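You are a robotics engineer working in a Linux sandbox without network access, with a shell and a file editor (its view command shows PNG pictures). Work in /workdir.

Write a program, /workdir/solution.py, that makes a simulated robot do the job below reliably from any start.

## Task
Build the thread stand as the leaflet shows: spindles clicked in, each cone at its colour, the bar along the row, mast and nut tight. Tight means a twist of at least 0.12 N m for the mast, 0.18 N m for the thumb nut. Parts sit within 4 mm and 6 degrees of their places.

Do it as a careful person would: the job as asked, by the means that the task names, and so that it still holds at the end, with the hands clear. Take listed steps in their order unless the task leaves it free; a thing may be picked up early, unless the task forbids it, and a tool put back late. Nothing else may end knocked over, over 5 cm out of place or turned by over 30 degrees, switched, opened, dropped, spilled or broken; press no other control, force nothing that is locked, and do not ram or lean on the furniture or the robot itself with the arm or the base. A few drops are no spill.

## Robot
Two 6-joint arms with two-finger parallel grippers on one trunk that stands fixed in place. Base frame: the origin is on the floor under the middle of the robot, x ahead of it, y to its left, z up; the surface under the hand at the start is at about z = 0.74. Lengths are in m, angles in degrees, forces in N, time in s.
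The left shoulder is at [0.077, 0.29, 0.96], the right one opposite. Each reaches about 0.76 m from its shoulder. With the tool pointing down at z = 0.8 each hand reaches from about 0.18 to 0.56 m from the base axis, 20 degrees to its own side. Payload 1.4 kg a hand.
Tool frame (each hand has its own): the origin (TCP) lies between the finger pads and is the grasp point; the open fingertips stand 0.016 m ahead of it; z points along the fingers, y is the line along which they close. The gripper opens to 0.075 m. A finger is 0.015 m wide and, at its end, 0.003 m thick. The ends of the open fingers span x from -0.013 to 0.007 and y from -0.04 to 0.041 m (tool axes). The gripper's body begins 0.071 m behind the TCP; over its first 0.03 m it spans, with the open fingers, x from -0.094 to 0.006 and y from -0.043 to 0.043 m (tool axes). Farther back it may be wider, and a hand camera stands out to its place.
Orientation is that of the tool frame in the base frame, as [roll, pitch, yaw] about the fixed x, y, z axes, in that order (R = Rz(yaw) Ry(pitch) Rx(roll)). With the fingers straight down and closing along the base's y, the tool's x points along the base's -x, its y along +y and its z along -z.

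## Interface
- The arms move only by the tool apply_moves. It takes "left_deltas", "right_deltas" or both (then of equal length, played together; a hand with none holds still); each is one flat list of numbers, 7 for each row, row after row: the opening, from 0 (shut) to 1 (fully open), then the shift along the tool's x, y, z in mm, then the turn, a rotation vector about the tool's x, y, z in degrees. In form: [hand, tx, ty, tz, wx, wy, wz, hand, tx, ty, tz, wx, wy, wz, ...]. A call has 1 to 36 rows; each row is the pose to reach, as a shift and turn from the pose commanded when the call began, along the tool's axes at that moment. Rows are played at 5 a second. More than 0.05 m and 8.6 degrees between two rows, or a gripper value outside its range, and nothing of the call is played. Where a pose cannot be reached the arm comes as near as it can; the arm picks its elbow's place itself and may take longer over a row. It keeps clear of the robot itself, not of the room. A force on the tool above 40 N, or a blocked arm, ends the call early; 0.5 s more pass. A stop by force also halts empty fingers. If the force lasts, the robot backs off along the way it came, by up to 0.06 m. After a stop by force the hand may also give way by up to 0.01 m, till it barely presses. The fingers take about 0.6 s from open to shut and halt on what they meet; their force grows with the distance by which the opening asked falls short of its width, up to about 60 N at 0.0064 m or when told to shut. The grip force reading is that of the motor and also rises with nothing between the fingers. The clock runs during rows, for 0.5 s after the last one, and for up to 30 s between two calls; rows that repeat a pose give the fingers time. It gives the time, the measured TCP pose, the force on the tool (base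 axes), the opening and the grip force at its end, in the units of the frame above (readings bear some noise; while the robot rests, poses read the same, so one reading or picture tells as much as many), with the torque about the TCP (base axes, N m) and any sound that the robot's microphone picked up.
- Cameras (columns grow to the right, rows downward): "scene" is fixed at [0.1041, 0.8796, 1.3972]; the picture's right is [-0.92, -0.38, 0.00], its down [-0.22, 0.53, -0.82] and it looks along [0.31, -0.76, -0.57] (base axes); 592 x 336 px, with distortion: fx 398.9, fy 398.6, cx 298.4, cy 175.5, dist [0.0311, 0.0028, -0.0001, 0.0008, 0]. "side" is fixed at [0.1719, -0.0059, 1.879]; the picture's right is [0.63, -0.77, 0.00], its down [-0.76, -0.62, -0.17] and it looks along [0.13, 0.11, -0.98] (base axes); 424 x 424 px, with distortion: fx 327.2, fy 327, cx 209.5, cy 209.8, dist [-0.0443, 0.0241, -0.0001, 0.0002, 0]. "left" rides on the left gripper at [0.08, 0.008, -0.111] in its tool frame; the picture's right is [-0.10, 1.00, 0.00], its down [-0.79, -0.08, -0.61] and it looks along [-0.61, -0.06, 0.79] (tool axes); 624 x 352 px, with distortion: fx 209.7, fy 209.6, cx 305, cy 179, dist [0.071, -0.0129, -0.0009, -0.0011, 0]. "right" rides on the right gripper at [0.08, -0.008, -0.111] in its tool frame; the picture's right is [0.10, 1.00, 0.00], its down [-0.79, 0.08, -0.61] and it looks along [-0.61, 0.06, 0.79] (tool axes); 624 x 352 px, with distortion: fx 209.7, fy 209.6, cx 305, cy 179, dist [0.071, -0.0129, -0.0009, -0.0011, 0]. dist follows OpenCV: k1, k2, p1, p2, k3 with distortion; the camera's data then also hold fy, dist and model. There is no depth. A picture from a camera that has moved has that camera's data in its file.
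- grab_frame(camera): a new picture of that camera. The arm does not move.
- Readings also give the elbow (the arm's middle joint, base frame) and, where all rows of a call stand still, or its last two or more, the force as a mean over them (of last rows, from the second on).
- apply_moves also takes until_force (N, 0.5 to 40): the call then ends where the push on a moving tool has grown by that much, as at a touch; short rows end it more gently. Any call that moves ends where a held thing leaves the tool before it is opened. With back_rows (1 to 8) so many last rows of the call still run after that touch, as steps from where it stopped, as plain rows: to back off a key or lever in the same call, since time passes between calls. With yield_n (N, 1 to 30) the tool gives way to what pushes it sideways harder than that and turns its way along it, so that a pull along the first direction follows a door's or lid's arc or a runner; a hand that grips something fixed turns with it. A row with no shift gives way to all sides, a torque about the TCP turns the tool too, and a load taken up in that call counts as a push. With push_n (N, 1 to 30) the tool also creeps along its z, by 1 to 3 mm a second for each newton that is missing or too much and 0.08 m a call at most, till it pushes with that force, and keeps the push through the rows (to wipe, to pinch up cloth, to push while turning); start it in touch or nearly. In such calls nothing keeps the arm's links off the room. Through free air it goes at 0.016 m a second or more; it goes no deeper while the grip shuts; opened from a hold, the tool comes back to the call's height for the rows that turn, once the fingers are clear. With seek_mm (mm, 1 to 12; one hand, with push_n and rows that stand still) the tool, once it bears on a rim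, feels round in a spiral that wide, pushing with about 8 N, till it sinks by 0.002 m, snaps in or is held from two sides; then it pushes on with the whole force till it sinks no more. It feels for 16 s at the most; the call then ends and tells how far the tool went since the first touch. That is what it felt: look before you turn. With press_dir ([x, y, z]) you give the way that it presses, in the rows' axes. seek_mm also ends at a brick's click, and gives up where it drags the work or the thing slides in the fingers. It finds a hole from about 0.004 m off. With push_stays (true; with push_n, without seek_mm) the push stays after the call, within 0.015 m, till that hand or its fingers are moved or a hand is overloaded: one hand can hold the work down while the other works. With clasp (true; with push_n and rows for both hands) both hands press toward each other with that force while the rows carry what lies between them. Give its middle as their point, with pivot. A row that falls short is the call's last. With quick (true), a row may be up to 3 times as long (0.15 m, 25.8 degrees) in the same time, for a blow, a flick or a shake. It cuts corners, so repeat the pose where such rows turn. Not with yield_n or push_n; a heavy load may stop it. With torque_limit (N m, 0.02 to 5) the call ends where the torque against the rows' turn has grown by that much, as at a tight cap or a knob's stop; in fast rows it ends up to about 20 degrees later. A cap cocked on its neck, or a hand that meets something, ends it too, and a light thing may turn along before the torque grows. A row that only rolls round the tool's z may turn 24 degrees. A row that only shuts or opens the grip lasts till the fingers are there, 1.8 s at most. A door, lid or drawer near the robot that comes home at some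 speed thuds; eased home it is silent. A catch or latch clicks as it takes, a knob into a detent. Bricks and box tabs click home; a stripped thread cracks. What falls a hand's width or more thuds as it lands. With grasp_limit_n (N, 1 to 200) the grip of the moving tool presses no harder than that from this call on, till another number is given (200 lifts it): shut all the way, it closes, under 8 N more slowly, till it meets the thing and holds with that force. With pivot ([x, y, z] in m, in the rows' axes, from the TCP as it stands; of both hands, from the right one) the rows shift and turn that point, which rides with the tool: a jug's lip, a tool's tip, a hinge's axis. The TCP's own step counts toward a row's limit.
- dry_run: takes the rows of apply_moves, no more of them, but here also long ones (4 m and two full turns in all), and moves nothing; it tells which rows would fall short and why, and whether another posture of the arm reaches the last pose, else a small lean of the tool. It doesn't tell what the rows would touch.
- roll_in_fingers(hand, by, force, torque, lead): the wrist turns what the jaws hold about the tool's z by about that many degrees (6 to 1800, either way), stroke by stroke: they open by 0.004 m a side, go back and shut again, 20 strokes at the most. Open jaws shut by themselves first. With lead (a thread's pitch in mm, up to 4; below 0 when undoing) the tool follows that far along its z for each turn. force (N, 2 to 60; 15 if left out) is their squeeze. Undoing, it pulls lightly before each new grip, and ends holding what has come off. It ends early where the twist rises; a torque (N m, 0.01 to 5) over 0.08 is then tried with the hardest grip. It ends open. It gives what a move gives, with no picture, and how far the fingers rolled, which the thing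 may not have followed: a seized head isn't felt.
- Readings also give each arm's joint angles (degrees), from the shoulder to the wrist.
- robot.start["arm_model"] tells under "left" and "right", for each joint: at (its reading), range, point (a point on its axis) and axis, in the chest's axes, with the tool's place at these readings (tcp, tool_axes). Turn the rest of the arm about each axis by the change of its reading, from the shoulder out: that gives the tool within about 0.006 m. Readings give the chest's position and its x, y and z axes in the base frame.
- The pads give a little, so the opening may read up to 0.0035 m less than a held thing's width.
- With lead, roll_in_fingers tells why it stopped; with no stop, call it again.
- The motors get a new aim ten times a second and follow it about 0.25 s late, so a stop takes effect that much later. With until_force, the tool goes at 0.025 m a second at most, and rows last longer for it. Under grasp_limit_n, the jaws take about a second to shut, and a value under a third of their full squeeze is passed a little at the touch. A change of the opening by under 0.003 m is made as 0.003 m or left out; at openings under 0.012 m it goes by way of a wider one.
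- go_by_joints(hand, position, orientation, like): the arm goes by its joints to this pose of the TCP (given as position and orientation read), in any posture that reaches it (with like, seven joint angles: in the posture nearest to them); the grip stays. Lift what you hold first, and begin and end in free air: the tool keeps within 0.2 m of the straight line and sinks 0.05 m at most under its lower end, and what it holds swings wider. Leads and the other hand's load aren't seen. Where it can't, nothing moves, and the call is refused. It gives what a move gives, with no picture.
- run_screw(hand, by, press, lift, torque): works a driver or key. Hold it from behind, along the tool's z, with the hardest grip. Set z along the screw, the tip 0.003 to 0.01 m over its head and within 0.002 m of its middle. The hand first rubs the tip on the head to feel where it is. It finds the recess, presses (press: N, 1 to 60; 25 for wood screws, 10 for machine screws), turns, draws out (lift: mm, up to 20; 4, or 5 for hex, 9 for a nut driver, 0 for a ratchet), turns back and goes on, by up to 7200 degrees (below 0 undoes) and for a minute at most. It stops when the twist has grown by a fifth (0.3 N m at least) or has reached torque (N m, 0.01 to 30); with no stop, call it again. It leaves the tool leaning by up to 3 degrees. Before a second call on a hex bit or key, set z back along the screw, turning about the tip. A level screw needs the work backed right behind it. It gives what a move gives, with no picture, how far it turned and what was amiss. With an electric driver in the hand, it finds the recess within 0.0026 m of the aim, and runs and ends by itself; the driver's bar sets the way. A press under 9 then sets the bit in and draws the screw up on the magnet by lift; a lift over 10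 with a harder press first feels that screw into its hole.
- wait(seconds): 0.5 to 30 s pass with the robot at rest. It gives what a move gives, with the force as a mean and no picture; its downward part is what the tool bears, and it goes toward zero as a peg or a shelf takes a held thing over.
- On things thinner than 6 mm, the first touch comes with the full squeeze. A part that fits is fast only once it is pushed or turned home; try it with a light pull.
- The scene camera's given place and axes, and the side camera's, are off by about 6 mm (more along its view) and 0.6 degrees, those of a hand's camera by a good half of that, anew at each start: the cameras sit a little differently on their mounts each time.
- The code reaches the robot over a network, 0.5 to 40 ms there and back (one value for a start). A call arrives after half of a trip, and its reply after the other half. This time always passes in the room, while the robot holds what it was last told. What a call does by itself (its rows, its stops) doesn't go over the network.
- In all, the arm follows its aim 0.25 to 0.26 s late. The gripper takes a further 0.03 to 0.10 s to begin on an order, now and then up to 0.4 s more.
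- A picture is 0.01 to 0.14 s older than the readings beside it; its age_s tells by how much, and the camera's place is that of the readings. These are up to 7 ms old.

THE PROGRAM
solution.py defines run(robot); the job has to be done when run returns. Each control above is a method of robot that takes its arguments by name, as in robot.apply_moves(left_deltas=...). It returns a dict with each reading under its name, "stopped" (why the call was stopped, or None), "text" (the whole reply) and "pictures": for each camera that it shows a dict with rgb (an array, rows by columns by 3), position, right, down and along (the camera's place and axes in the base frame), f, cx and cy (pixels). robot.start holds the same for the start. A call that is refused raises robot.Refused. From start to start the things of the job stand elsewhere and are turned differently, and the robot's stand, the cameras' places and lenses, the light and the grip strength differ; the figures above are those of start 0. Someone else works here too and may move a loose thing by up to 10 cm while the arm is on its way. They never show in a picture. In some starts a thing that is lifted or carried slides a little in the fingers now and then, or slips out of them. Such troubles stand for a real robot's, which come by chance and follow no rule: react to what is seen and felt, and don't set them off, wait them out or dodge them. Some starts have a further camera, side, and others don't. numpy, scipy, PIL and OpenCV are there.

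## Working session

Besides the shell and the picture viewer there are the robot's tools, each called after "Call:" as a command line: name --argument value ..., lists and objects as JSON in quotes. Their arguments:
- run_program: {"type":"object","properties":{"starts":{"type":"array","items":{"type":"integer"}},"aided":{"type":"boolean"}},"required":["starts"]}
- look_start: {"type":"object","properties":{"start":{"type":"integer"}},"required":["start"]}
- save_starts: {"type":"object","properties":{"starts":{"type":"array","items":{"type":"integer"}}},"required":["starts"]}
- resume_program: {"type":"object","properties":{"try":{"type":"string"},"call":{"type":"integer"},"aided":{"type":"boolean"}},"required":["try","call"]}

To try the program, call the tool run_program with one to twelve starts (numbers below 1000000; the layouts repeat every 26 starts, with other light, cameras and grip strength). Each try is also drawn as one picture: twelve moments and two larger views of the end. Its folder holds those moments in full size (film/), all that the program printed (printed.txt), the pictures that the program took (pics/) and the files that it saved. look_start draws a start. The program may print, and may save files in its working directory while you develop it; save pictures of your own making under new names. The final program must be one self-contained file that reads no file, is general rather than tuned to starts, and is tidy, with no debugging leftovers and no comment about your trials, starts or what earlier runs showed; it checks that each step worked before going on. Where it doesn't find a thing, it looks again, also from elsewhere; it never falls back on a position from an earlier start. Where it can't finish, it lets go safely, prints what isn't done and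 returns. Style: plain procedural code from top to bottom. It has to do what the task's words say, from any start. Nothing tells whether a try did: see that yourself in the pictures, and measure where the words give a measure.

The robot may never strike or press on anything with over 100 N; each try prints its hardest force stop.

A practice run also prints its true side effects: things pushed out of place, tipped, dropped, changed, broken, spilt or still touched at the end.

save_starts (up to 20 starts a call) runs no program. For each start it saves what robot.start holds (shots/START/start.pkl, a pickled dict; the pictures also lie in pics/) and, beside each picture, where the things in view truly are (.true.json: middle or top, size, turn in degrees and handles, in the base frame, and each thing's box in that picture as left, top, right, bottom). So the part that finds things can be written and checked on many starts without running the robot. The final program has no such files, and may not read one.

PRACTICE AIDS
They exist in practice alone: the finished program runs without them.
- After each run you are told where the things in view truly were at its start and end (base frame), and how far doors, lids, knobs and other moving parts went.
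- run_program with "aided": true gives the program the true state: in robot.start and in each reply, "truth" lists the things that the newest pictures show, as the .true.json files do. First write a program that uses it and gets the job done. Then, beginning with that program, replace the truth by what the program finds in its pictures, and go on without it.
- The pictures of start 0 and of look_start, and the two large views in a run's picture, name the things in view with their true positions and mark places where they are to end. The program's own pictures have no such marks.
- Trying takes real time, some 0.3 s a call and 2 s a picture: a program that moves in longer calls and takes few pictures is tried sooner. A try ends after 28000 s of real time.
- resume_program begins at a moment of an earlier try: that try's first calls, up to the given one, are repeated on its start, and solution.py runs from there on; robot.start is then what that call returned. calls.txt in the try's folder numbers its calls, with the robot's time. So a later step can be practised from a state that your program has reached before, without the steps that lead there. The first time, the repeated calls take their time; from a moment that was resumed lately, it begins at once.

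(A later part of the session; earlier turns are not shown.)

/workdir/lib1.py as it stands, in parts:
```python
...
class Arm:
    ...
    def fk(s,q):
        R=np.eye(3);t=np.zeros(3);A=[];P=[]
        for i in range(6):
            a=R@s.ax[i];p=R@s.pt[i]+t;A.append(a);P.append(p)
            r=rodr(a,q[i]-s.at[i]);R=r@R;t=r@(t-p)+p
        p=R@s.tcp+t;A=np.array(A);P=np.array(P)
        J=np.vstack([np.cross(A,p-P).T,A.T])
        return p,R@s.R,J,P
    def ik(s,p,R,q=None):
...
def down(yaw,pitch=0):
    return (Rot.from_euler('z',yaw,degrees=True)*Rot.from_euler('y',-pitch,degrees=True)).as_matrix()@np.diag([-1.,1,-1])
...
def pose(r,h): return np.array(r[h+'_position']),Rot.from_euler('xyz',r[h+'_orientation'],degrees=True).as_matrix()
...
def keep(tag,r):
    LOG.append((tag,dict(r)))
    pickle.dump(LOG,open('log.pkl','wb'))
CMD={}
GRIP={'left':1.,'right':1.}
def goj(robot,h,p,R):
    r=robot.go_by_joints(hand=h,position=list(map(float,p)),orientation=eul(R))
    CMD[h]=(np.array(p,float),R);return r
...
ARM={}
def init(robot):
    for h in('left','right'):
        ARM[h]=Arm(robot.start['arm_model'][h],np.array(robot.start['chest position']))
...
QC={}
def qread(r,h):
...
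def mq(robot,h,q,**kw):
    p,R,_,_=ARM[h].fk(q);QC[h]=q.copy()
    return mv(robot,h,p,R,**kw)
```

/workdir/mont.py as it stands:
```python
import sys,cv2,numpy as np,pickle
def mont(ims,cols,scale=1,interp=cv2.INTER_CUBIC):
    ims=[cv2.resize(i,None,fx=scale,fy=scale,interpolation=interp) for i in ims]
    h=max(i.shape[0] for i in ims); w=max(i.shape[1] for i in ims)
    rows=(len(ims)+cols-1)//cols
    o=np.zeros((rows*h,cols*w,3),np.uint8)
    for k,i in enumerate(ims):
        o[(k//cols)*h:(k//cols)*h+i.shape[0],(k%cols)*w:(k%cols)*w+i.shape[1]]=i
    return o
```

```bash
cd /workdir; R=$(ls -d runs/*|tail -1); cat $R/printed.txt | cut -c1-300
```

```text
0 4 [ 3.76 -0.98 -0.72  1.2   0.3  -0.68] 0.04 [0.4, 0.6, 0.5] [-0.08, 0.04, -0.03]
0 4.2 [ 3.84 -0.96 -0.63  1.14  0.26 -0.69] 0.0 [-0.5, -1.0, 1.0] [-0.01, 0.01, -0.01]
0 4.4 [ 3.97 -0.93 -0.61  1.11  0.28 -0.68] 0.0 [-0.9, -0.7, 0.8] [-0.03, 0.02, 0.05]
0 4.6 [ 4.36 -0.94 -0.63  1.12  0.27 -0.59] 0.0 [-0.5, -1.5, 1.4] [0.01, 0.05, 0.05]
0 4 [ 4.07 -0.85 -0.63  1.13  0.28 -0.68] -0.03 [-0.4, -0.2, -0.4] [-0.02, 0.05, -0.02]
0 3 [ 3.33 -0.73 -0.57  1.06  0.27 -0.65] 0.0 [0.3, 1.1, 1.7] [-0.02, 0.1, 0.02]
0 2 [ 2.4  -0.73 -0.57  1.06  0.28 -0.67] 0.0 [0.2, -0.4, 0.6] [-0.02, 0.04, 0.0]
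0 1.5 [ 1.91 -0.72 -0.54  1.1   0.27 -0.66] 0.0 [0.3, -0.4, 0.9] [-0.02, 0.04, 0.01]
0 1 [ 1.38 -0.77 -0.55  1.09  0.28 -0.68] 0.0 [-0.5, -0.4, 0.2] [-0.01, 0.07, 0.01]
0 0.5 [ 0.82 -0.7  -0.54  1.08  0.27 -0.66] 0.0 [0.3, 0.7, 0.2] [-0.03, 0.03, 0.04]
0 0 [ 0.35 -0.7  -0.54  1.08  0.26 -0.69] 0.0 [-0.6, 0.1, 0.6] [-0.04, 0.06, 0.02]
0 -0.2 [ 0.2  -0.66 -0.57  1.08  0.28 -0.67] 0.0 [0.7, -0.9, 0.7] [-0.03, 0.04, 0.03]
0 -0.4 [ 0.01 -0.67 -0.55  1.1   0.27 -0.66] 0.0 [0.1, 0.0, -0.6] [0.0, 0.03, 0.02]
0 -0.6 [-0.18 -0.68 -0.53  1.11  0.27 -0.71] 0.0 [0.3, 0.5, 1.2] [-0.02, -0.01, 0.0]
0 -4 [-3.9  -0.65 -0.54  1.08  0.32 -0.71] -0.02 [-0.1, -1.0, 0.9] [0.02, 0.03, 0.02]
0 -4.3 [-4.08 -0.66 -0.5   1.04  0.32 -0.71] 0.0 [-0.5, 0.0, 0.7] [0.02, 0.04, 0.03]
0 4 [ 3.98 -0.68 -0.48  1.06  0.27 -0.57] 0.06 [0.3, 0.8, 0.5] [-0.08, 0.02, -0.03]
0 0 [ 0.12 -0.68 -0.46  1.06  0.27 -0.66] 0.0 [0.2, -0.7, 0.1] [-0.01, 0.05, 0.01]
1 4 [ 0.09  2.8  -0.29  0.98  0.26 -0.65] 0.0 [0.2, 0.3, 0.8] [-0.04, 0.04, 0.03]
1 4.2 [ 0.17  2.82 -0.26  0.96  0.29 -0.65] 0.0 [0.8, -0.8, 0.6] [-0.02, 0.0, 0.03]
1 4.4 [ 0.12  3.07 -0.26  0.97  0.31 -0.63] 0.0 [-0.7, 0.9, 0.5] [-0.03, 0.02, 0.02]
1 4.6 [ 0.11  3.28 -0.23  0.96  0.31 -0.64] 0.0 [-0.8, -0.2, 1.3] [0.0, 0.03, 0.0]
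1 4 [ 0.08  3.42 -0.24  1.01  0.28 -0.66] 0.01 [-1.5, 0.5, 0.9] [-0.01, 0.04, 0.04]
1 3 [ 0.12  3.36 -0.26  1.01  0.31 -0.64] 0.0 [1.0, -0.1, 0.3] [0.01, 0.01, 0.04]
1 2 [ 0.1   3.36 -0.3   1.02  0.27 -0.65] 0.0 [1.4, 0.5, -0.2] [-0.01, 0.03, 0.04]
1 1.5 [ 0.08  3.17 -0.31  1.02  0.28 -0.61] 0.0 [2.9, 0.1, -0.2] [0.04, 0.02, -0.04]
1 1 [ 0.19  2.36 -0.33  1.02  0.31 -0.6 ] 0.0 [2.9, 0.3, -0.4] [-0.03, 0.03, 0.03]
1 0.5 [ 0.03  2.18 -0.29  1.01  0.29 -0.67] 0.0 [1.8, -0.8, -0.3] [-0.04, 0.06, 0.01]
1 0 [ 0.08  1.31 -0.32  1.01  0.29 -0.6 ] 0.0 [3.0, -1.1, 1.2] [0.01, 0.07, 0.02]
1 -0.2 [ 0.01  1.32 -0.33  1.01  0.22 -0.68] 0.0 [1.0, 0.4, 0.1] [-0.01, 0.03, -0.01]
1 -0.4 [-0.    1.28 -0.31  1.    0.22 -0.69] 0.0 [0.7, -0.1, 0.3] [-0.02, 0.06, 0.02]
1 -0.6 [ 0.02  1.22 -0.32  1.01  0.22 -0.62] 0.0 [2.5, -0.4, -0.8] [0.0, 0.01, 0.04]
1 -4 [ 0.11 -2.91 -0.39  1.08  0.29 -0.6 ] -0.03 [2.2, -0.1, 0.3] [0.0, 0.04, 0.02]
1 -4.3 [ 0.07 -2.93 -0.37  1.07  0.27 -0.62] 0.0 [1.2, -0.3, 0.6] [-0.01, 0.02, 0.01]
1 4 [ 0.04  3.05 -0.16  0.88  0.21 -0.58] 0.02 [0.2, 0.2, 0.3] [0.0, 0.03, 0.02]
1 0 [ 0.05  1.68 -0.23  0.96  0.28 -0.61] 0.0 [1.2, 0.8, 0.4] [-0.01, -0.03, 0.02]
2 4 [ 0.1   1.1   3.49  0.83  0.26 -0.61] 0.04 [1.7, -0.5, 0.2] [-0.01, 0.06, 0.02]
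2 4.2 [ 0.19  1.1   3.54  0.83  0.31 -0.56] 0.0 [1.7, 1.2, 1.1] [-0.02, 0.04, 0.01]
2 4.4 [ 0.13  1.1   3.62  0.82  0.3  -0.59] 0.0 [1.1, 0.7, 0.9] [0.0, 0.01, 0.03]
2 4.6 [ 0.13  1.1   3.87  0.82  0.31 -0.59] 0.0 [1.9, 0.3, 0.1] [-0.01, 0.03, -0.01]
2 4 [ 0.14  1.11  3.85  0.82  0.3  -0.58] -0.01 [0.6, -0.2, -0.2] [-0.04, 0.01, -0.01]
2 3 [ 0.    1.12  3.79  0.81  0.21 -0.61] 0.0 [-0.8, 0.4, -0.7] [-0.01, 0.02, -0.02]
2 2 [ 0.03  1.09  2.9   0.84  0.29 -0.58] 0.0 [0.0, 0.7, -0.6] [0.0, 0.03, 0.01]
2 1.5 [ 0.05  1.11  2.48  0.81  0.28 -0.57] 0.0 [-1.0, 0.0, 0.0] [0.0, 0.03, 0.01]
2 1 [ 0.03  1.06  2.25  0.77  0.27 -0.58] 0.0 [-0.5, -0.3, -0.9] [-0.03, 0.06, -0.01]
2 0.5 [ 0.03  1.06  1.57  0.78  0.26 -0.58] 0.0 [-0.5, -0.1, -0.2] [-0.02, 0.04, 0.02]
2 0 [ 0.03  1.06  0.95  0.77  0.3  -0.57] 0.0 [-0.3, -0.7, -1.5] [-0.04, 0.07, 0.01]
2 -0.2 [ 0.08  1.02  0.77  0.81  0.3  -0.6 ] 0.0 [-0.6, 0.5, -1.0] [-0.08, 0.0, 0.05]
2 -0.4 [ 0.09  1.06  0.26  0.78  0.29 -0.59] 0.0 [-0.8, 0.6, -1.3] [0.01, 0.03, 0.04]
2 -0.6 [ 0.02  1.06  0.21  0.82  0.19 -0.57] 0.0 [-0.3, 0.7, -1.0] [0.01, 0.01, 0.02]
2 -4 [ 0.14  1.02 -2.96  0.7   0.27 -0.54] -0.02 [-0.1, -0.2, -1.2] [-0.05, 0.07, 0.03]
2 -4.3 [ 0.03  1.03 -3.46  0.7   0.2  -0.59] 0.0 [-0.5, -0.2, -1.0] [0.0, 0.03, 0.03]
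2 4 [-0.03  1.02  2.99  0.75  0.28 -0.56] 0.04 [1.3, 0.9, 0.1] [0.01, -0.01, 0.04]
2 0 [-0.08  1.04  0.65  0.69  0.19 -0.58] 0.0 [-0.2, 0.8, -0.4] [-0.05, 0.05, 0.01]
3 4 [-0.03  1.03  0.54  2.1   0.28 -0.61] 0.53 [0.4, -1.0, -1.0] [-0.01, -0.06, 0.04]
3 4.2 [-0.08  0.98  0.56  2.8   0.23 -0.59] 0.0 [-0.3, -0.6, -0.4] [0.01, -0.06, 0.02]
3 4.4 [-0.07  1.03  0.48  3.    0.23 -0.58] 0.0 [0.8, 0.6, -0.6] [0.0, -0.04, 0.01]
3 4.6 [-0.08  0.98  0.53  3.    0.23 -0.59] 0.0 [0.9, 0.0, -1.8] [0.01, -0.05, 0.02]
3 4 [-0.08  1.01  0.47  3.11  0.19 -0.59] -0.01 [-0.7, 0.0, 0.1] [-0.02, -0.02, 0.0]
3 3 [-0.    0.97  0.47  3.07  0.29 -0.55] 0.0 [0.8, 0.1, -0.6] [0.0, 0.0, 0.05]
3 2 [-0.06  0.99  0.45  3.05  0.18 -0.58] 0.0 [0.0, -0.6, -0.8] [-0.03, 0.03, 0.03]
3 1.5 [ 0.1   0.96  0.45  2.78  0.29 -0.55] 0.0 [0.7, 0.9, -0.9] [0.0, 0.03, 0.02]
3 1 [ 0.1   0.95  0.44  2.48  0.28 -0.55] 0.0 [-0.5, 0.0, 0.3] [-0.01, 0.08, 0.0]
3 0.5 [ 0.11  0.94  0.45  2.09  0.27 -0.59] 0.0 [1.2, 0.0, -0.3] [0.0, 0.05, 0.03]
3 0 [ 0.11  0.97  0.41  1.57  0.26 -0.59] 0.0 [0.4, 0.0, -0.5] [-0.01, 0.03, 0.05]
3 -0.2 [ 0.06  0.94  0.42  1.35  0.29 -0.56] 0.0 [-0.5, 0.0, -0.9] [0.0, 0.04, 0.02]
3 -0.4 [ 0.08  0.93  0.43  0.95  0.3  -0.55] 0.0 [-0.2, -0.3, 0.4] [0.0, 0.03, 0.03]
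3 -0.6 [ 0.05  0.96  0.39  0.97  0.28 -0.56] 0.0 [0.7, -0.5, -0.7] [-0.03, 0.06, 0.02]
3 -4 [ 0.01  0.92  0.38 -2.15  0.24 -0.51] -0.56 [1.3, -0.3, -1.5] [0.02, 0.09, 0.02]
3 -4.3 [ 0.05  0.95  0.36 -2.72  0.22 -0.49] 0.0 [0.5, -0.2, 0.4] [-0.03, 0.05, 0.02]
3 4 [ 0.16  0.92  0.34  2.01  0.26 -0.51] 0.6 [0.0, 0.5, -1.2] [-0.02, -0.04, 0.04]
3 0 [ 0.13  0.89  0.35  1.74  0.27 -0.48] 0.0 [0.1, 0.1, -0.7] [-0.01, 0.06, 0.01]
4 4 [ 0.01  0.86  0.35  1.27  2.8  -0.59] 0.2 [0.5, 0.4, 0.1] [0.0, 0.05, 0.02]
4 4.2 [ 0.02  0.88  0.34  1.26  3.01 -0.54] 0.0 [0.1, 0.7, -0.9] [-0.01, 0.01, 0.01]
4 4.4 [ 0.    0.87  0.34  1.26  3.31 -0.49] 0.0 [-0.4, -0.5, -1.1] [0.04, 0.05, 0.03]
4 4.6 [ 0.07  0.85  0.32  1.27  3.6  -0.51] 0.0 [-0.4, 0.4, -0.7] [-0.01, 0.04, 0.07]
4 4 [ 0.1   0.82  0.34  1.1   3.61 -0.49] 0.0 [0.3, 0.1, 0.6] [0.01, 0.04, 0.02]
4 3 [ 0.06  0.8   0.34  1.07  3.49 -0.51] 0.0 [1.2, -0.9, -0.4] [-0.03, 0.07, 0.03]
4 2 [ 0.    0.83  0.34  1.05  2.91 -0.49] 0.0 [0.1, -0.6, -0.5] [-0.02, 0.06, 0.0]
4 1.5 [-0.02  0.86  0.27  1.09  2.31 -0.5 ] 0.0 [1.0, -0.5, -0.4] [-0.04, 0.04, 0.03]
4 1 [ 0.1   0.85  0.24  1.1   2.21 -0.49] 0.0 [0.9, 0.0, -0.6] [-0.07, 0.02, 0.0]
4 0.5 [ 0.06  0.84  0.26  1.07  1.59 -0.5 ] 0.0 [0.7, -0.1, 0.0] [-0.04, 0.03, 0.0]
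4 0 [ 0.02  0.81  0.29  1.05  1.   -0.53] 0.0 [0.1, -0.7, 0.3] [-0.04, 0.03, 0.02]
4 -0.2 [ 0.12  0.83  0.28  1.04  0.9  -0.48] 0.0 [1.2, -0.2, -0.5] [-0.01, 0.04, 0.0]
4 -0.4 [-0.01  0.83  0.29  1.04  0.31 -0.5 ] 0.0 [-0.1, -0.2, -0.6] [-0.03, 0.04, -0.01]
4 -0.6 [-0.01  0.82  0.3   1.01  0.21 -0.5 ] 0.0 [1.5, 0.7, -0.3] [-0.03, 0.04, -0.03]
4 -4 [-0.03  0.82  0.27  1.07 -2.69 -0.51] -0.51 [0.4, 0.1, -0.3] [-0.04, 0.05, 0.04]
4 -4.3 [ 0.19  0.78  0.28  1.05 -3.19 -0.5 ] 0.0 [1.4, -0.4, -0.2] [-0.05, 0.02, 0.02]
4 4 [ 0.08  0.78  0.29  1.01  2.39 -0.5 ] 0.83 [0.9, -0.3, 0.1] [0.03, 0.07, 0.04]
4 0 [ 0.03  0.76  0.29  1.    1.3  -0.53] 0.0 [0.5, 0.5, 0.3] [-0.07, 0.03, 0.01]
5 4 [0.13 0.76 0.27 1.02 0.92 2.74] 0.64 [0.3, 0.3, -0.3] [-0.07, 0.01, -0.01]
5 4.2 [0.18 0.73 0.27 1.   0.91 3.5 ] 0.0 [0.1, -0.3, -0.3] [-0.03, 0.02, 0.02]
5 4.4 [0.19 0.73 0.27 1.   0.92 3.6 ] 0.0 [0.2, 0.1, -0.4] [-0.05, 0.0, 0.0]
5 4.6 [0.18 0.75 0.26 0.98 0.92 4.18] 0.0 [0.1, 0.2, 0.8] [-0.04, -0.01, -0.02]
5 4 [0.01 0.75 0.24 0.97 0.7  4.1 ] 0.01 [-0.1, 0.2, -0.8] [-0.04, 0.01, 0.0]
5 3 [0.05 0.75 0.23 0.98 0.67 4.02] 0.0 [1.5, 0.6, -0.2] [0.01, 0.01, -0.02]
5 2 [0.12 0.73 0.22 0.99 0.68 3.13] 0.0 [1.1, -0.1, -0.4] [-0.02, 0.05, -0.05]
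5 1.5 [0.08 0.7  0.22 0.98 0.68 2.43] 0.0 [1.2, 0.3, -0.1] [-0.03, 0.04, -0.01]
5 1 [-0.09  0.72  0.24  0.96  0.56  1.71] 0.0 [0.9, 0.1, -0.8] [-0.02, 0.03, -0.02]
5 0.5 [0.08 0.71 0.23 0.97 0.63 1.21] 0.0 [0.3, 0.8, -0.3] [-0.02, 0.03, 0.01]
5 0 [0.07 0.71 0.23 0.97 0.62 1.1 ] 0.0 [1.2, 0.2, 0.8] [0.02, 0.02, -0.02]
5 -0.2 [0.06 0.71 0.23 0.97 0.62 0.51] 0.0 [1.5, 0.4, -0.6] [-0.04, 0.05, -0.05]
5 -0.4 [0.03 0.74 0.21 0.94 0.59 0.41] 0.0 [0.7, 0.1, 0.0] [-0.02, 0.02, -0.02]
5 -0.6 [0.03 0.72 0.23 0.92 0.59 0.41] 0.0 [1.2, 0.3, -0.7] [0.0, 0.04, -0.05]
5 -4 [ 0.05  0.71  0.22  0.99  0.6  -2.6 ] -0.47 [-0.4, 0.6, -0.4] [-0.02, 0.04, -0.02]
5 -4.3 [ 0.09  0.69  0.22  0.95  0.63 -3.07] 0.0 [-0.4, 0.5, 0.5] [-0.04, 0.01, -0.02]
5 4 [-0.06  0.66  0.25  0.87  0.58  2.16] 0.86 [0.4, 0.0, -0.1] [-0.05, 0.05, 0.01]
5 0 [0.09 0.63 0.28 0.9  0.58 1.21] 0.0 [0.2, 0.4, -0.7] [-0.05, 0.03, -0.03]
69.8787751197815
```

```bash
cd /workdir; cat >> lib1.py <<'E'
def playq(robot,h,qs,**kw):
    p0,R0=CMD[h];rows=[]
    for q in qs:
        p,R,_,_=ARM[h].fk(q)
        rows+=[GRIP[h]]+list(R0.T@(p-p0)*1000)+list(Rot.from_matrix(R0.T@R).as_rotvec(degrees=True))
    r=robot.apply_moves(**{h+'_deltas':[float(x) for x in rows]},**kw)
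    CMD[h]=(p,R);QC[h]=q.copy();return r
E
cat lib1.py > solution.py; cat >> solution.py <<'E'
def run(robot):
    init(robot)
    h='right'
    p=np.array([0.42,-0.25,0.90]);R=down(10,20)
    goj(robot,h,p,R)
    q0=ARM[h].ik(p,R)[0];QC[h]=q0
    b=np.radians([0.35,1.3,-0.9,1.3,0.9,0.8])
    rng=np.random.default_rng(0)
    prof={'A':np.zeros(4),'B':np.linspace(1.6,0.7,8),'C':np.full(8,1.3),'D':np.linspace(2.2,0.8,14),'E':np.linspace(1.6,1.0,14)}
    for name,amps in prof.items():
        E=[];P=[]
        for k in range(10):
            q=q0+np.radians(rng.uniform(-3,3,6))
            qs=[QC[h]+(q-QC[h])*i/2 for i in(1,2)]+[q+b*a*(-1)**i for i,a in enumerate(amps)]+[q]
            r=playq(robot,h,qs)
            E.append(np.degrees(qread(r,h)-q));P.append(1000*(pose(r,h)[0]-CMD[h][0]))
        print(name,np.round(np.mean(E,0),2),np.round(np.std(E,0),2),np.round(np.mean(P,0),1),np.round(np.std(P,0),1))
E
```

```text
(no output)
```

Call:
run_program --starts '[0,1,2]'

```text
start 0: the program ran to its end; ended at 153 s after 51 calls; force stops 0; side effects: none; picture: runs/007_start0/film.png
truly, at the start (base frame, m): thread stand base middle [0.384, 0.077, 0.755], turned -89.0 degrees; cone dish middle [0.319, -0.189, 0.747], turned -45.0 degrees; cone adapter middle [0.617, 0.405, 0.761], turned -10.0 degrees; yellow thread cone middle [0.514, 0.336, 0.796], turned -94.0 degrees; cone dish middle [0.327, -0.311, 0.747], turned 8.0 degrees; cone adapter middle [0.575, 0.149, 0.761], turned -63.0 degrees; orange thread cone middle [0.363, 0.384, 0.796], turned -158.0 degrees; cone dish middle [0.563, -0.374, 0.747], turned -29.0 degrees; cone adapter middle [0.506, 0.075, 0.761], turned -171.0 degrees; teal thread cone middle [0.464, 0.522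, 0.796], turned 143.0 degrees; cone dish middle [0.461, -0.219, 0.747], turned 4.0 degrees; cone adapter middle [0.517, 0.245, 0.761], turned -70.0 degrees; purple thread cone middle [0.317, 0.474, 0.796], turned -9.0 degrees; thread guide bar middle [0.269, 0.115, 0.758], turned -87.0 degrees; spindle middle [0.565, -0.007, 0.799], turned -80.0 degrees; spindle middle [0.572, -0.051, 0.799], turned -80.0 degrees
truly, at the end (base frame, m): thread stand base middle [0.384, 0.077, 0.755], turned -89.0 degrees; cone dish middle [0.319, -0.189, 0.747], turned -45.0 degrees; cone adapter middle [0.617, 0.405, 0.761], turned -10.0 degrees; yellow thread cone middle [0.514, 0.336, 0.796], turned -94.0 degrees; cone dish middle [0.327, -0.311, 0.747], turned 8.0 degrees; cone adapter middle [0.575, 0.149, 0.761], turned -63.0 degrees; orange thread cone middle [0.363, 0.384, 0.796], turned -158.0 degrees; cone dish middle [0.563, -0.374, 0.747], turned -29.0 degrees; cone adapter middle [0.506, 0.075, 0.761], turned -171.0 degrees; teal thread cone middle [0.464, 0.522, 0.796], turned 143.0 degrees; cone dish middle [0.461, -0.219, 0.747], turned 4.0 degrees; cone adapter middle [0.517, 0.245, 0.761], turned -70.0 degrees; purple thread cone middle [0.317, 0.474, 0.796], turned -9.0 degrees; thread guide bar middle [0.269, 0.115, 0.758], turned -87.0 degrees; spindle middle [0.565, -0.007, 0.799], turned -80.0 degrees; spindle middle [0.572, -0.051, 0.799], turned -80.0 degrees
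A [-0.12  0.11 -0.    0.15 -0.01 -0.06] [0.25 1.05 1.01 1.24 0.85 0.75] [-0.4 -0.8 -1.1] [7.6 2.6 9.1]
B [ 0.08  0.47 -0.16  0.21  0.12  0.02] [0.17 0.44 0.31 0.54 0.44 0.44] [-0.5  0.1 -2.3] [2.9 1.7 3.2]
C [ 0.02  0.4   0.07 -0.15 -0.   -0.21] [0.15 0.43 0.38 0.51 0.38 0.35] [-0.1 -0.  -2.7] [2.9 0.8 3.2]
D [ 0.08  0.51 -0.03  0.28  0.25 -0.  ] [0.11 0.14 0.13 0.39 0.23 0.2 ] [-1.5 -0.4 -3.1] [1.6 0.8 0.9]
E [0.01 0.59 0.04 0.16 0.06 0.15] [0.14 0.31 0.27 0.58 0.35 0.28] [-1.5 -0.2 -3.8] [2.8 1.4 2.4]

start 1: the program ran to its end; ended at 154 s after 51 calls; force stops 0; side effects: none; picture: runs/007_start1/film.png
truly, at the start (base frame, m): thread stand base middle [0.42, 0.034, 0.755], turned -95.0 degrees; cone dish middle [0.612, -0.39, 0.747], turned -3.0 degrees; cone adapter middle [0.49, 0.332, 0.761], turned 42.0 degrees; yellow thread cone middle [0.413, 0.294, 0.796], turned -100.0 degrees; cone dish middle [0.452, -0.289, 0.747], turned 85.0 degrees; cone adapter middle [0.559, 0.234, 0.761], turned 79.0 degrees; orange thread cone middle [0.3, 0.273, 0.796], turned -170.0 degrees; cone dish middle [0.292, -0.207, 0.747], turned -73.0 degrees; cone adapter middle [0.571, 0.159, 0.761], turned -15.0 degrees; teal thread cone middle [0.453, 0.437, 0.796], turned -162.0 degrees; cone dish middle [0.296, -0.322, 0.747], turned -163.0 degrees; cone adapter middle [0.537, -0.014, 0.761], turned -90.0 degrees; purple thread cone middle [0.317, 0.444, 0.796], turned -152.0 degrees; thread guide bar middle [0.294, 0.025, 0.758], turned -78.0 degrees; spindle middle [0.545, -0.088, 0.799], turned -88.0 degrees; spindle middle [0.547, -0.133, 0.799], turned -88.0 degrees
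truly, at the end (base frame, m): thread stand base middle [0.42, 0.034, 0.755], turned -95.0 degrees; cone dish middle [0.612, -0.39, 0.747], turned -3.0 degrees; cone adapter middle [0.49, 0.332, 0.761], turned 42.0 degrees; yellow thread cone middle [0.413, 0.294, 0.796], turned -100.0 degrees; cone dish middle [0.452, -0.289, 0.747], turned 85.0 degrees; cone adapter middle [0.559, 0.234, 0.761], turned 79.0 degrees; orange thread cone middle [0.3, 0.273, 0.796], turned -170.0 degrees; cone dish middle [0.292, -0.207, 0.747], turned -73.0 degrees; cone adapter middle [0.571, 0.159, 0.761], turned -15.0 degrees; teal thread cone middle [0.453, 0.437, 0.796], turned -162.0 degrees; cone dish middle [0.296, -0.322, 0.747], turned -163.0 degrees; cone adapter middle [0.537, -0.014, 0.761], turned -90.0 degrees; purple thread cone middle [0.317, 0.444, 0.796], turned -152.0 degrees; thread guide bar middle [0.294, 0.025, 0.758], turned -78.0 degrees; spindle middle [0.545, -0.088, 0.799], turned -88.0 degrees; spindle middle [0.547, -0.133, 0.799], turned -88.0 degrees
A [-0.07  0.02  0.14  0.17 -0.01 -0.02] [0.24 1.06 0.91 1.2  0.74 0.83] [-1.1 -0.6 -1.3] [6.7 3.1 9. ]
B [ 0.04  0.51 -0.13  0.23  0.11 -0.02] [0.13 0.54 0.35 0.47 0.38 0.47] [-0.7 -0.2 -2.7] [2.7 1.7 3.2]
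C [ 0.04  0.43  0.   -0.18 -0.02 -0.12] [0.15 0.53 0.31 0.48 0.31 0.4 ] [ 0.3  0.3 -2.5] [2.5 1.  3.5]
D [ 0.08  0.56 -0.14  0.29  0.31  0.  ] [0.1  0.16 0.16 0.33 0.22 0.29] [-1.  -0.5 -2.9] [1.7 0.7 1.1]
E [0.04 0.54 0.13 0.15 0.06 0.16] [0.15 0.4  0.34 0.55 0.34 0.34] [-1.9 -0.1 -4. ] [2.7 1.4 2.8]

start 2: the program ran to its end; ended at 154 s after 51 calls; force stops 0; side effects: none; picture: runs/007_start2/film.png
truly, at the start (base frame, m): thread stand base middle [0.413, 0.072, 0.755], turned -90.0 degrees; cone dish middle [0.711, -0.237, 0.747], turned 98.0 degrees; cone adapter middle [0.521, 0.217, 0.761], turned -155.0 degrees; yellow thread cone middle [0.269, 0.219, 0.796], turned -99.0 degrees; cone dish middle [0.304, -0.27, 0.747], turned -174.0 degrees; cone adapter middle [0.578, 0.339, 0.761], turned 180.0 degrees; orange thread cone middle [0.395, 0.371, 0.796], turned -19.0 degrees; cone dish middle [0.395, -0.182, 0.747], turned -173.0 degrees; cone adapter middle [0.54, 0.136, 0.761], turned 98.0 degrees; teal thread cone middle [0.533, 0.526, 0.796], turned 35.0 degrees; cone dish middle [0.536, -0.361, 0.747], turned 123.0 degrees; cone adapter middle [0.612, -0.254, 0.761], turned -175.0 degrees; purple thread cone middle [0.387, 0.562, 0.796], turned -146.0 degrees; thread guide bar middle [0.268, -0.011, 0.758], turned -91.0 degrees; spindle middle [0.525, 0.035, 0.799], turned -80.0 degrees; spindle middle [0.533, -0.01, 0.799], turned -80.0 degrees
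truly, at the end (base frame, m): thread stand base middle [0.413, 0.072, 0.755], turned -90.0 degrees; cone dish middle [0.711, -0.237, 0.747], turned 98.0 degrees; cone adapter middle [0.521, 0.217, 0.761], turned -155.0 degrees; yellow thread cone middle [0.269, 0.219, 0.796], turned -99.0 degrees; cone dish middle [0.304, -0.27, 0.747], turned -174.0 degrees; cone adapter middle [0.578, 0.339, 0.761], turned 180.0 degrees; orange thread cone middle [0.395, 0.371, 0.796], turned -19.0 degrees; cone dish middle [0.395, -0.182, 0.747], turned -173.0 degrees; cone adapter middle [0.54, 0.136, 0.761], turned 98.0 degrees; teal thread cone middle [0.533, 0.526, 0.796], turned 35.0 degrees; cone dish middle [0.536, -0.361, 0.747], turned 123.0 degrees; cone adapter middle [0.612, -0.254, 0.761], turned -175.0 degrees; purple thread cone middle [0.387, 0.562, 0.796], turned -146.0 degrees; thread guide bar middle [0.268, -0.011, 0.758], turned -91.0 degrees; spindle middle [0.525, 0.035, 0.799], turned -80.0 degrees; spindle middle [0.533, -0.01, 0.799], turned -80.0 degrees
A [-0.08  0.05  0.18  0.21  0.03  0.01] [0.38 1.1  0.97 1.31 0.9  0.61] [-1.6 -0.8 -1.7] [7.1 3.7 9.2]
B [ 0.05  0.5  -0.11  0.23  0.03 -0.04] [0.21 0.4  0.4  0.51 0.56 0.34] [-0.9  0.1 -2.7] [2.8 2.  2.9]
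C [ 0.04  0.38  0.11 -0.23  0.01 -0.14] [0.19 0.49 0.42 0.5  0.52 0.28] [-0.   0.1 -2.8] [2.9 1.2 3.7]
D [0.07 0.49 0.04 0.29 0.33 0.  ] [0.14 0.18 0.2  0.37 0.34 0.19] [-1.9 -0.8 -3.3] [1.9 1.2 0.8]
E [0.02 0.49 0.07 0.17 0.05 0.1 ] [0.21 0.32 0.31 0.53 0.55 0.23] [-1.7 -0.2 -3.4] [2.2 1.9 1.8]
```

```bash
cd /workdir; for R in $(ls -d runs/*|tail -3); do cat $R/printed.txt | cut -c1-300; stat -c %y $R/printed.txt; done
```

```text
A [-0.12  0.11 -0.    0.15 -0.01 -0.06] [0.25 1.05 1.01 1.24 0.85 0.75] [-0.4 -0.8 -1.1] [7.6 2.6 9.1]
B [ 0.08  0.47 -0.16  0.21  0.12  0.02] [0.17 0.44 0.31 0.54 0.44 0.44] [-0.5  0.1 -2.3] [2.9 1.7 3.2]
C [ 0.02  0.4   0.07 -0.15 -0.   -0.21] [0.15 0.43 0.38 0.51 0.38 0.35] [-0.1 -0.  -2.7] [2.9 0.8 3.2]
D [ 0.08  0.51 -0.03  0.28  0.25 -0.  ] [0.11 0.14 0.13 0.39 0.23 0.2 ] [-1.5 -0.4 -3.1] [1.6 0.8 0.9]
E [0.01 0.59 0.04 0.16 0.06 0.15] [0.14 0.31 0.27 0.58 0.35 0.28] [-1.5 -0.2 -3.8] [2.8 1.4 2.4]
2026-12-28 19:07:42.668791971 +0000
A [-0.07  0.02  0.14  0.17 -0.01 -0.02] [0.24 1.06 0.91 1.2  0.74 0.83] [-1.1 -0.6 -1.3] [6.7 3.1 9. ]
B [ 0.04  0.51 -0.13  0.23  0.11 -0.02] [0.13 0.54 0.35 0.47 0.38 0.47] [-0.7 -0.2 -2.7] [2.7 1.7 3.2]
C [ 0.04  0.43  0.   -0.18 -0.02 -0.12] [0.15 0.53 0.31 0.48 0.31 0.4 ] [ 0.3  0.3 -2.5] [2.5 1.  3.5]
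D [ 0.08  0.56 -0.14  0.29  0.31  0.  ] [0.1  0.16 0.16 0.33 0.22 0.29] [-1.  -0.5 -2.9] [1.7 0.7 1.1]
E [0.04 0.54 0.13 0.15 0.06 0.16] [0.15 0.4  0.34 0.55 0.34 0.34] [-1.9 -0.1 -4. ] [2.7 1.4 2.8]
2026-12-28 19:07:44.196791902 +0000
A [-0.08  0.05  0.18  0.21  0.03  0.01] [0.38 1.1  0.97 1.31 0.9  0.61] [-1.6 -0.8 -1.7] [7.1 3.7 9.2]
B [ 0.05  0.5  -0.11  0.23  0.03 -0.04] [0.21 0.4  0.4  0.51 0.56 0.34] [-0.9  0.1 -2.7] [2.8 2.  2.9]
C [ 0.04  0.38  0.11 -0.23  0.01 -0.14] [0.19 0.49 0.42 0.5  0.52 0.28] [-0.   0.1 -2.8] [2.9 1.2 3.7]
D [0.07 0.49 0.04 0.29 0.33 0.  ] [0.14 0.18 0.2  0.37 0.34 0.19] [-1.9 -0.8 -3.3] [1.9 1.2 0.8]
E [0.02 0.49 0.07 0.17 0.05 0.1 ] [0.21 0.32 0.31 0.53 0.55 0.23] [-1.7 -0.2 -3.4] [2.2 1.9 1.8]
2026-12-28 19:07:38.008792180 +0000
```

```bash
cd /workdir; cat > cam.py <<'E'
import numpy as np,cv2,pickle
from scipy.spatial.transform import Rotation as Rot
from scipy.optimize import least_squares
from scipy import ndimage
from mont import mont
def mkcam(p):
    R=np.array([p['right'],p['down'],p['along']]).T
    U,_,V=np.linalg.svd(R)
    return dict(R=U@V,t=np.array(p['position'],float),f=np.array([p['f'],p.get('fy',p['f'])]),c=np.array([p['cx'],p['cy']]),d=np.array(p.get('dist',np.zeros(5))),rgb=p['rgb'])
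def proj(c,P):
    Q=(np.asarray(P)-c['t'])@c['R'];z=np.maximum(Q[...,2],1e-3)
    x=Q[...,0]/z;y=Q[...,1]/z;r2=x*x+y*y;d=c['d'];k=1+d[0]*r2+d[1]*r2*r2
    return np.stack([x*k+2*d[2]*x*y+d[3]*(r2+2*x*x),y*k+d[2]*(r2+2*y*y)+2*d[3]*x*y],-1)*c['f']+c['c']
def rays(c,uv):
    a=(np.asarray(uv,float)-c['c'])/c['f'];x,y=a[...,0].copy(),a[...,1].copy();d=c['d']
    for _ in range(12):
        r2=x*x+y*y;k=1+d[0]*r2+d[1]*r2*r2
        x,y=(a[...,0]-2*d[2]*x*y-d[3]*(r2+2*x*x))/k,(a[...,1]-d[2]*(r2+2*y*y)-2*d[3]*x*y)/k
    return np.stack([x,y,np.ones_like(x)],-1)@c['R'].T
def onz(c,uv,z):
    d=rays(c,uv);return c['t']+d*((z-c['t'][2])/d[...,2])[...,None]
def moved(c,x):
    return dict(c,R=Rot.from_rotvec(x[3:6]).as_matrix()@c['R'],t=c['t']+x[:3])
def rectify(c,o,ex,ey,w,h,s):
    U,V=np.meshgrid(np.arange(-w/2,w/2,s),np.arange(-h/2,h/2,s))
    uv=proj(c,np.array(o)+U[...,None]*np.array(ex)+V[...,None]*np.array(ey)).astype('f4')
    return cv2.remap(c['rgb'][...,::-1].copy(),uv[...,0],uv[...,1],cv2.INTER_CUBIC)
E
python3 - <<'E'
from cam import *
L=pickle.load(open('runs/005_start0/log.pkl','rb'))
ims=[]
for k in [0,1,2,4,8,14,23,24]:
    t,r=L[k];c=mkcam(r['pictures'][t])
    ims.append(rectify(c,[0.384,0.077,0.752],[0,-1,0],[-1,0,0],0.46,0.18,0.0005))
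cv2.imwrite('v/a.png',mont(ims,2))
E
```

```text
(no output)
```

View /workdir/v/a.png

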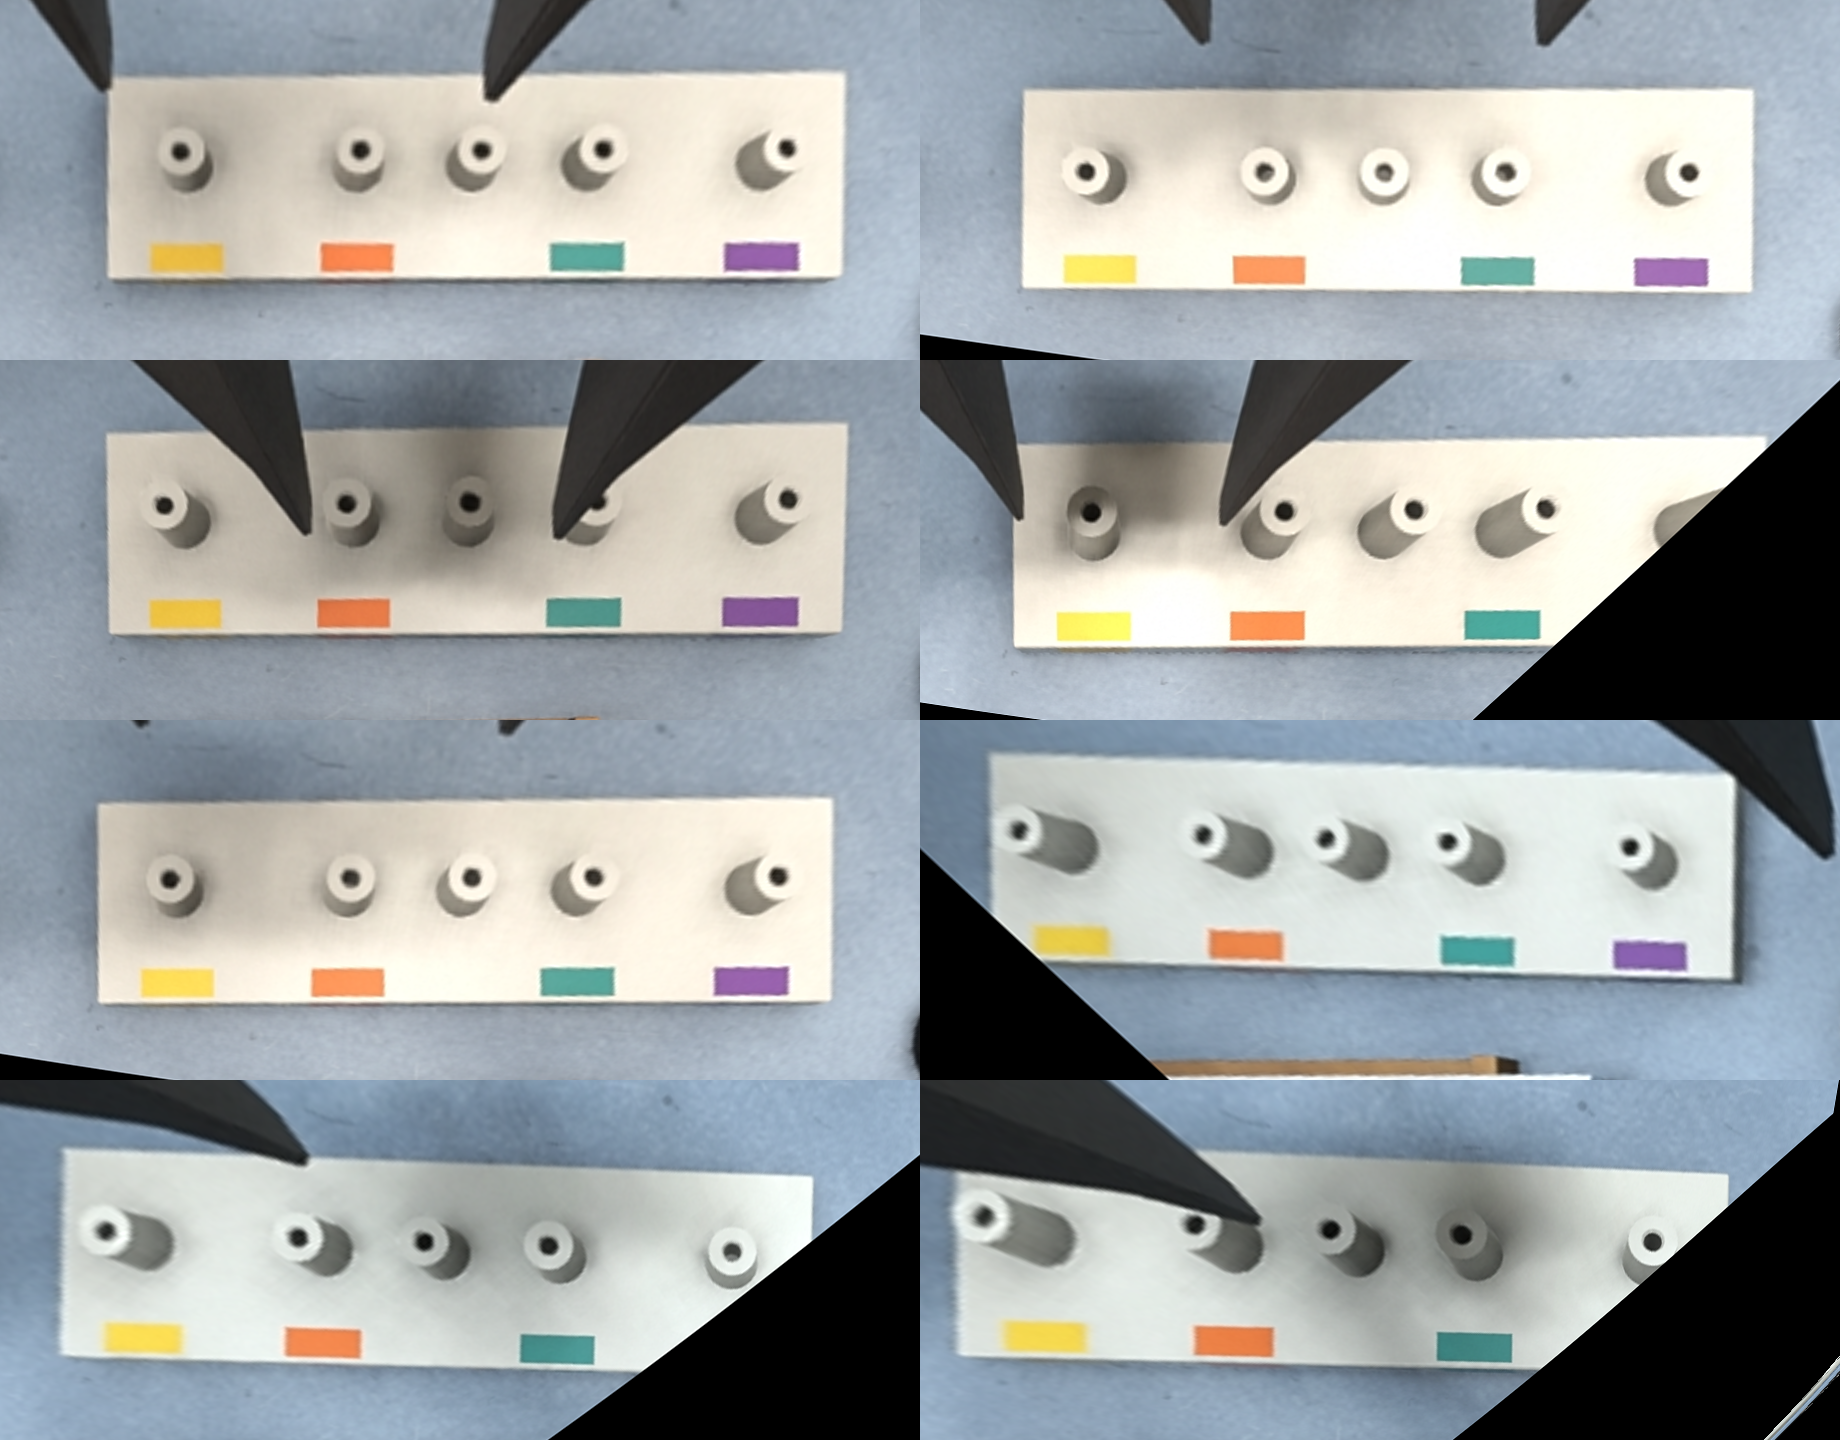

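```bash
cd /workdir; cat >> lib1.py <<'E'
BAND=np.radians([0.35,1.3,-0.9,1.5,1.0,0.9])
def goq(robot,h,q,dither=True,**kw):
    n=int(np.ceil(np.abs(q-QC[h]).max()/np.radians(3.5)))+1
    qs=[QC[h]+(q-QC[h])*i/n for i in range(1,n+1)]
    if dither: qs+=[q+BAND*a*(-1)**i for i,a in enumerate(np.linspace(2.2,0.8,12))]+[q]
    while qs:
        r=playq(robot,h,qs[:36],**kw);qs=qs[36:]
        if 'reach' in r['text'] or r['stopped']: print(r['text'])
    return r
def snap(robot,h,r,tag=''):
    f=robot.grab_frame(camera=h);r=dict(r);r['pictures']=f['pictures'];r['truth']=f.get('truth');r['q']=qread(r,h);r['qc']=QC[h].copy();keep(h+tag,r);return r
E
cat lib1.py > solution.py; cat >> solution.py <<'E'
def run(robot):
    init(robot);keep('start',robot.start)
    b=np.array([t for t in robot.start['truth'] if 'base' in t['name']][0]['centre'])
    rng=np.random.default_rng(0)
    home={'left':[0.27,0.4,0.98],'right':[0.27,-0.4,0.98]}
    for h in home:
        goj(robot,h,home[h],down(0,0));QC[h]=ARM[h].ik(np.array(home[h]),down(0,0))[0]
    for h in home:
        q0=QC[h].copy();n=0
        while n<30:
            p=b+rng.uniform([-0.17,-0.22,0.13],[0.03,0.22,0.27])
            R=down(rng.uniform(-70,70),rng.uniform(-20,45))
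            q,e=ARM[h].ik(p,R)
            if e>3e-4 or (np.minimum(q-ARM[h].rng[:,0],ARM[h].rng[:,1]-q)<np.radians(6)).any() or q[2]<0.4 or p[0]<0.24: continue
            c=p+R@[0.08,0,-0.111];al=R@[-0.61,0,0.79];dn=R@[-0.79,0,-0.61];ri=R@[0,1,0]
            d=b-c
            if not(-0.6<d@dn/(d@al)<-0.1 and abs(d@ri/(d@al))<0.7 and d@al>0) or c[2]<0.92: continue
            r=goq(robot,h,q);snap(robot,h,r);n+=1
        goq(robot,h,q0)
        for g in([1,0.75,0.5,0.3,0.15,0,1]):
            r=mq(robot,h,q0,g=g,hold=3);snap(robot,h,r,'_f')
E
```

```text
(no output)
```

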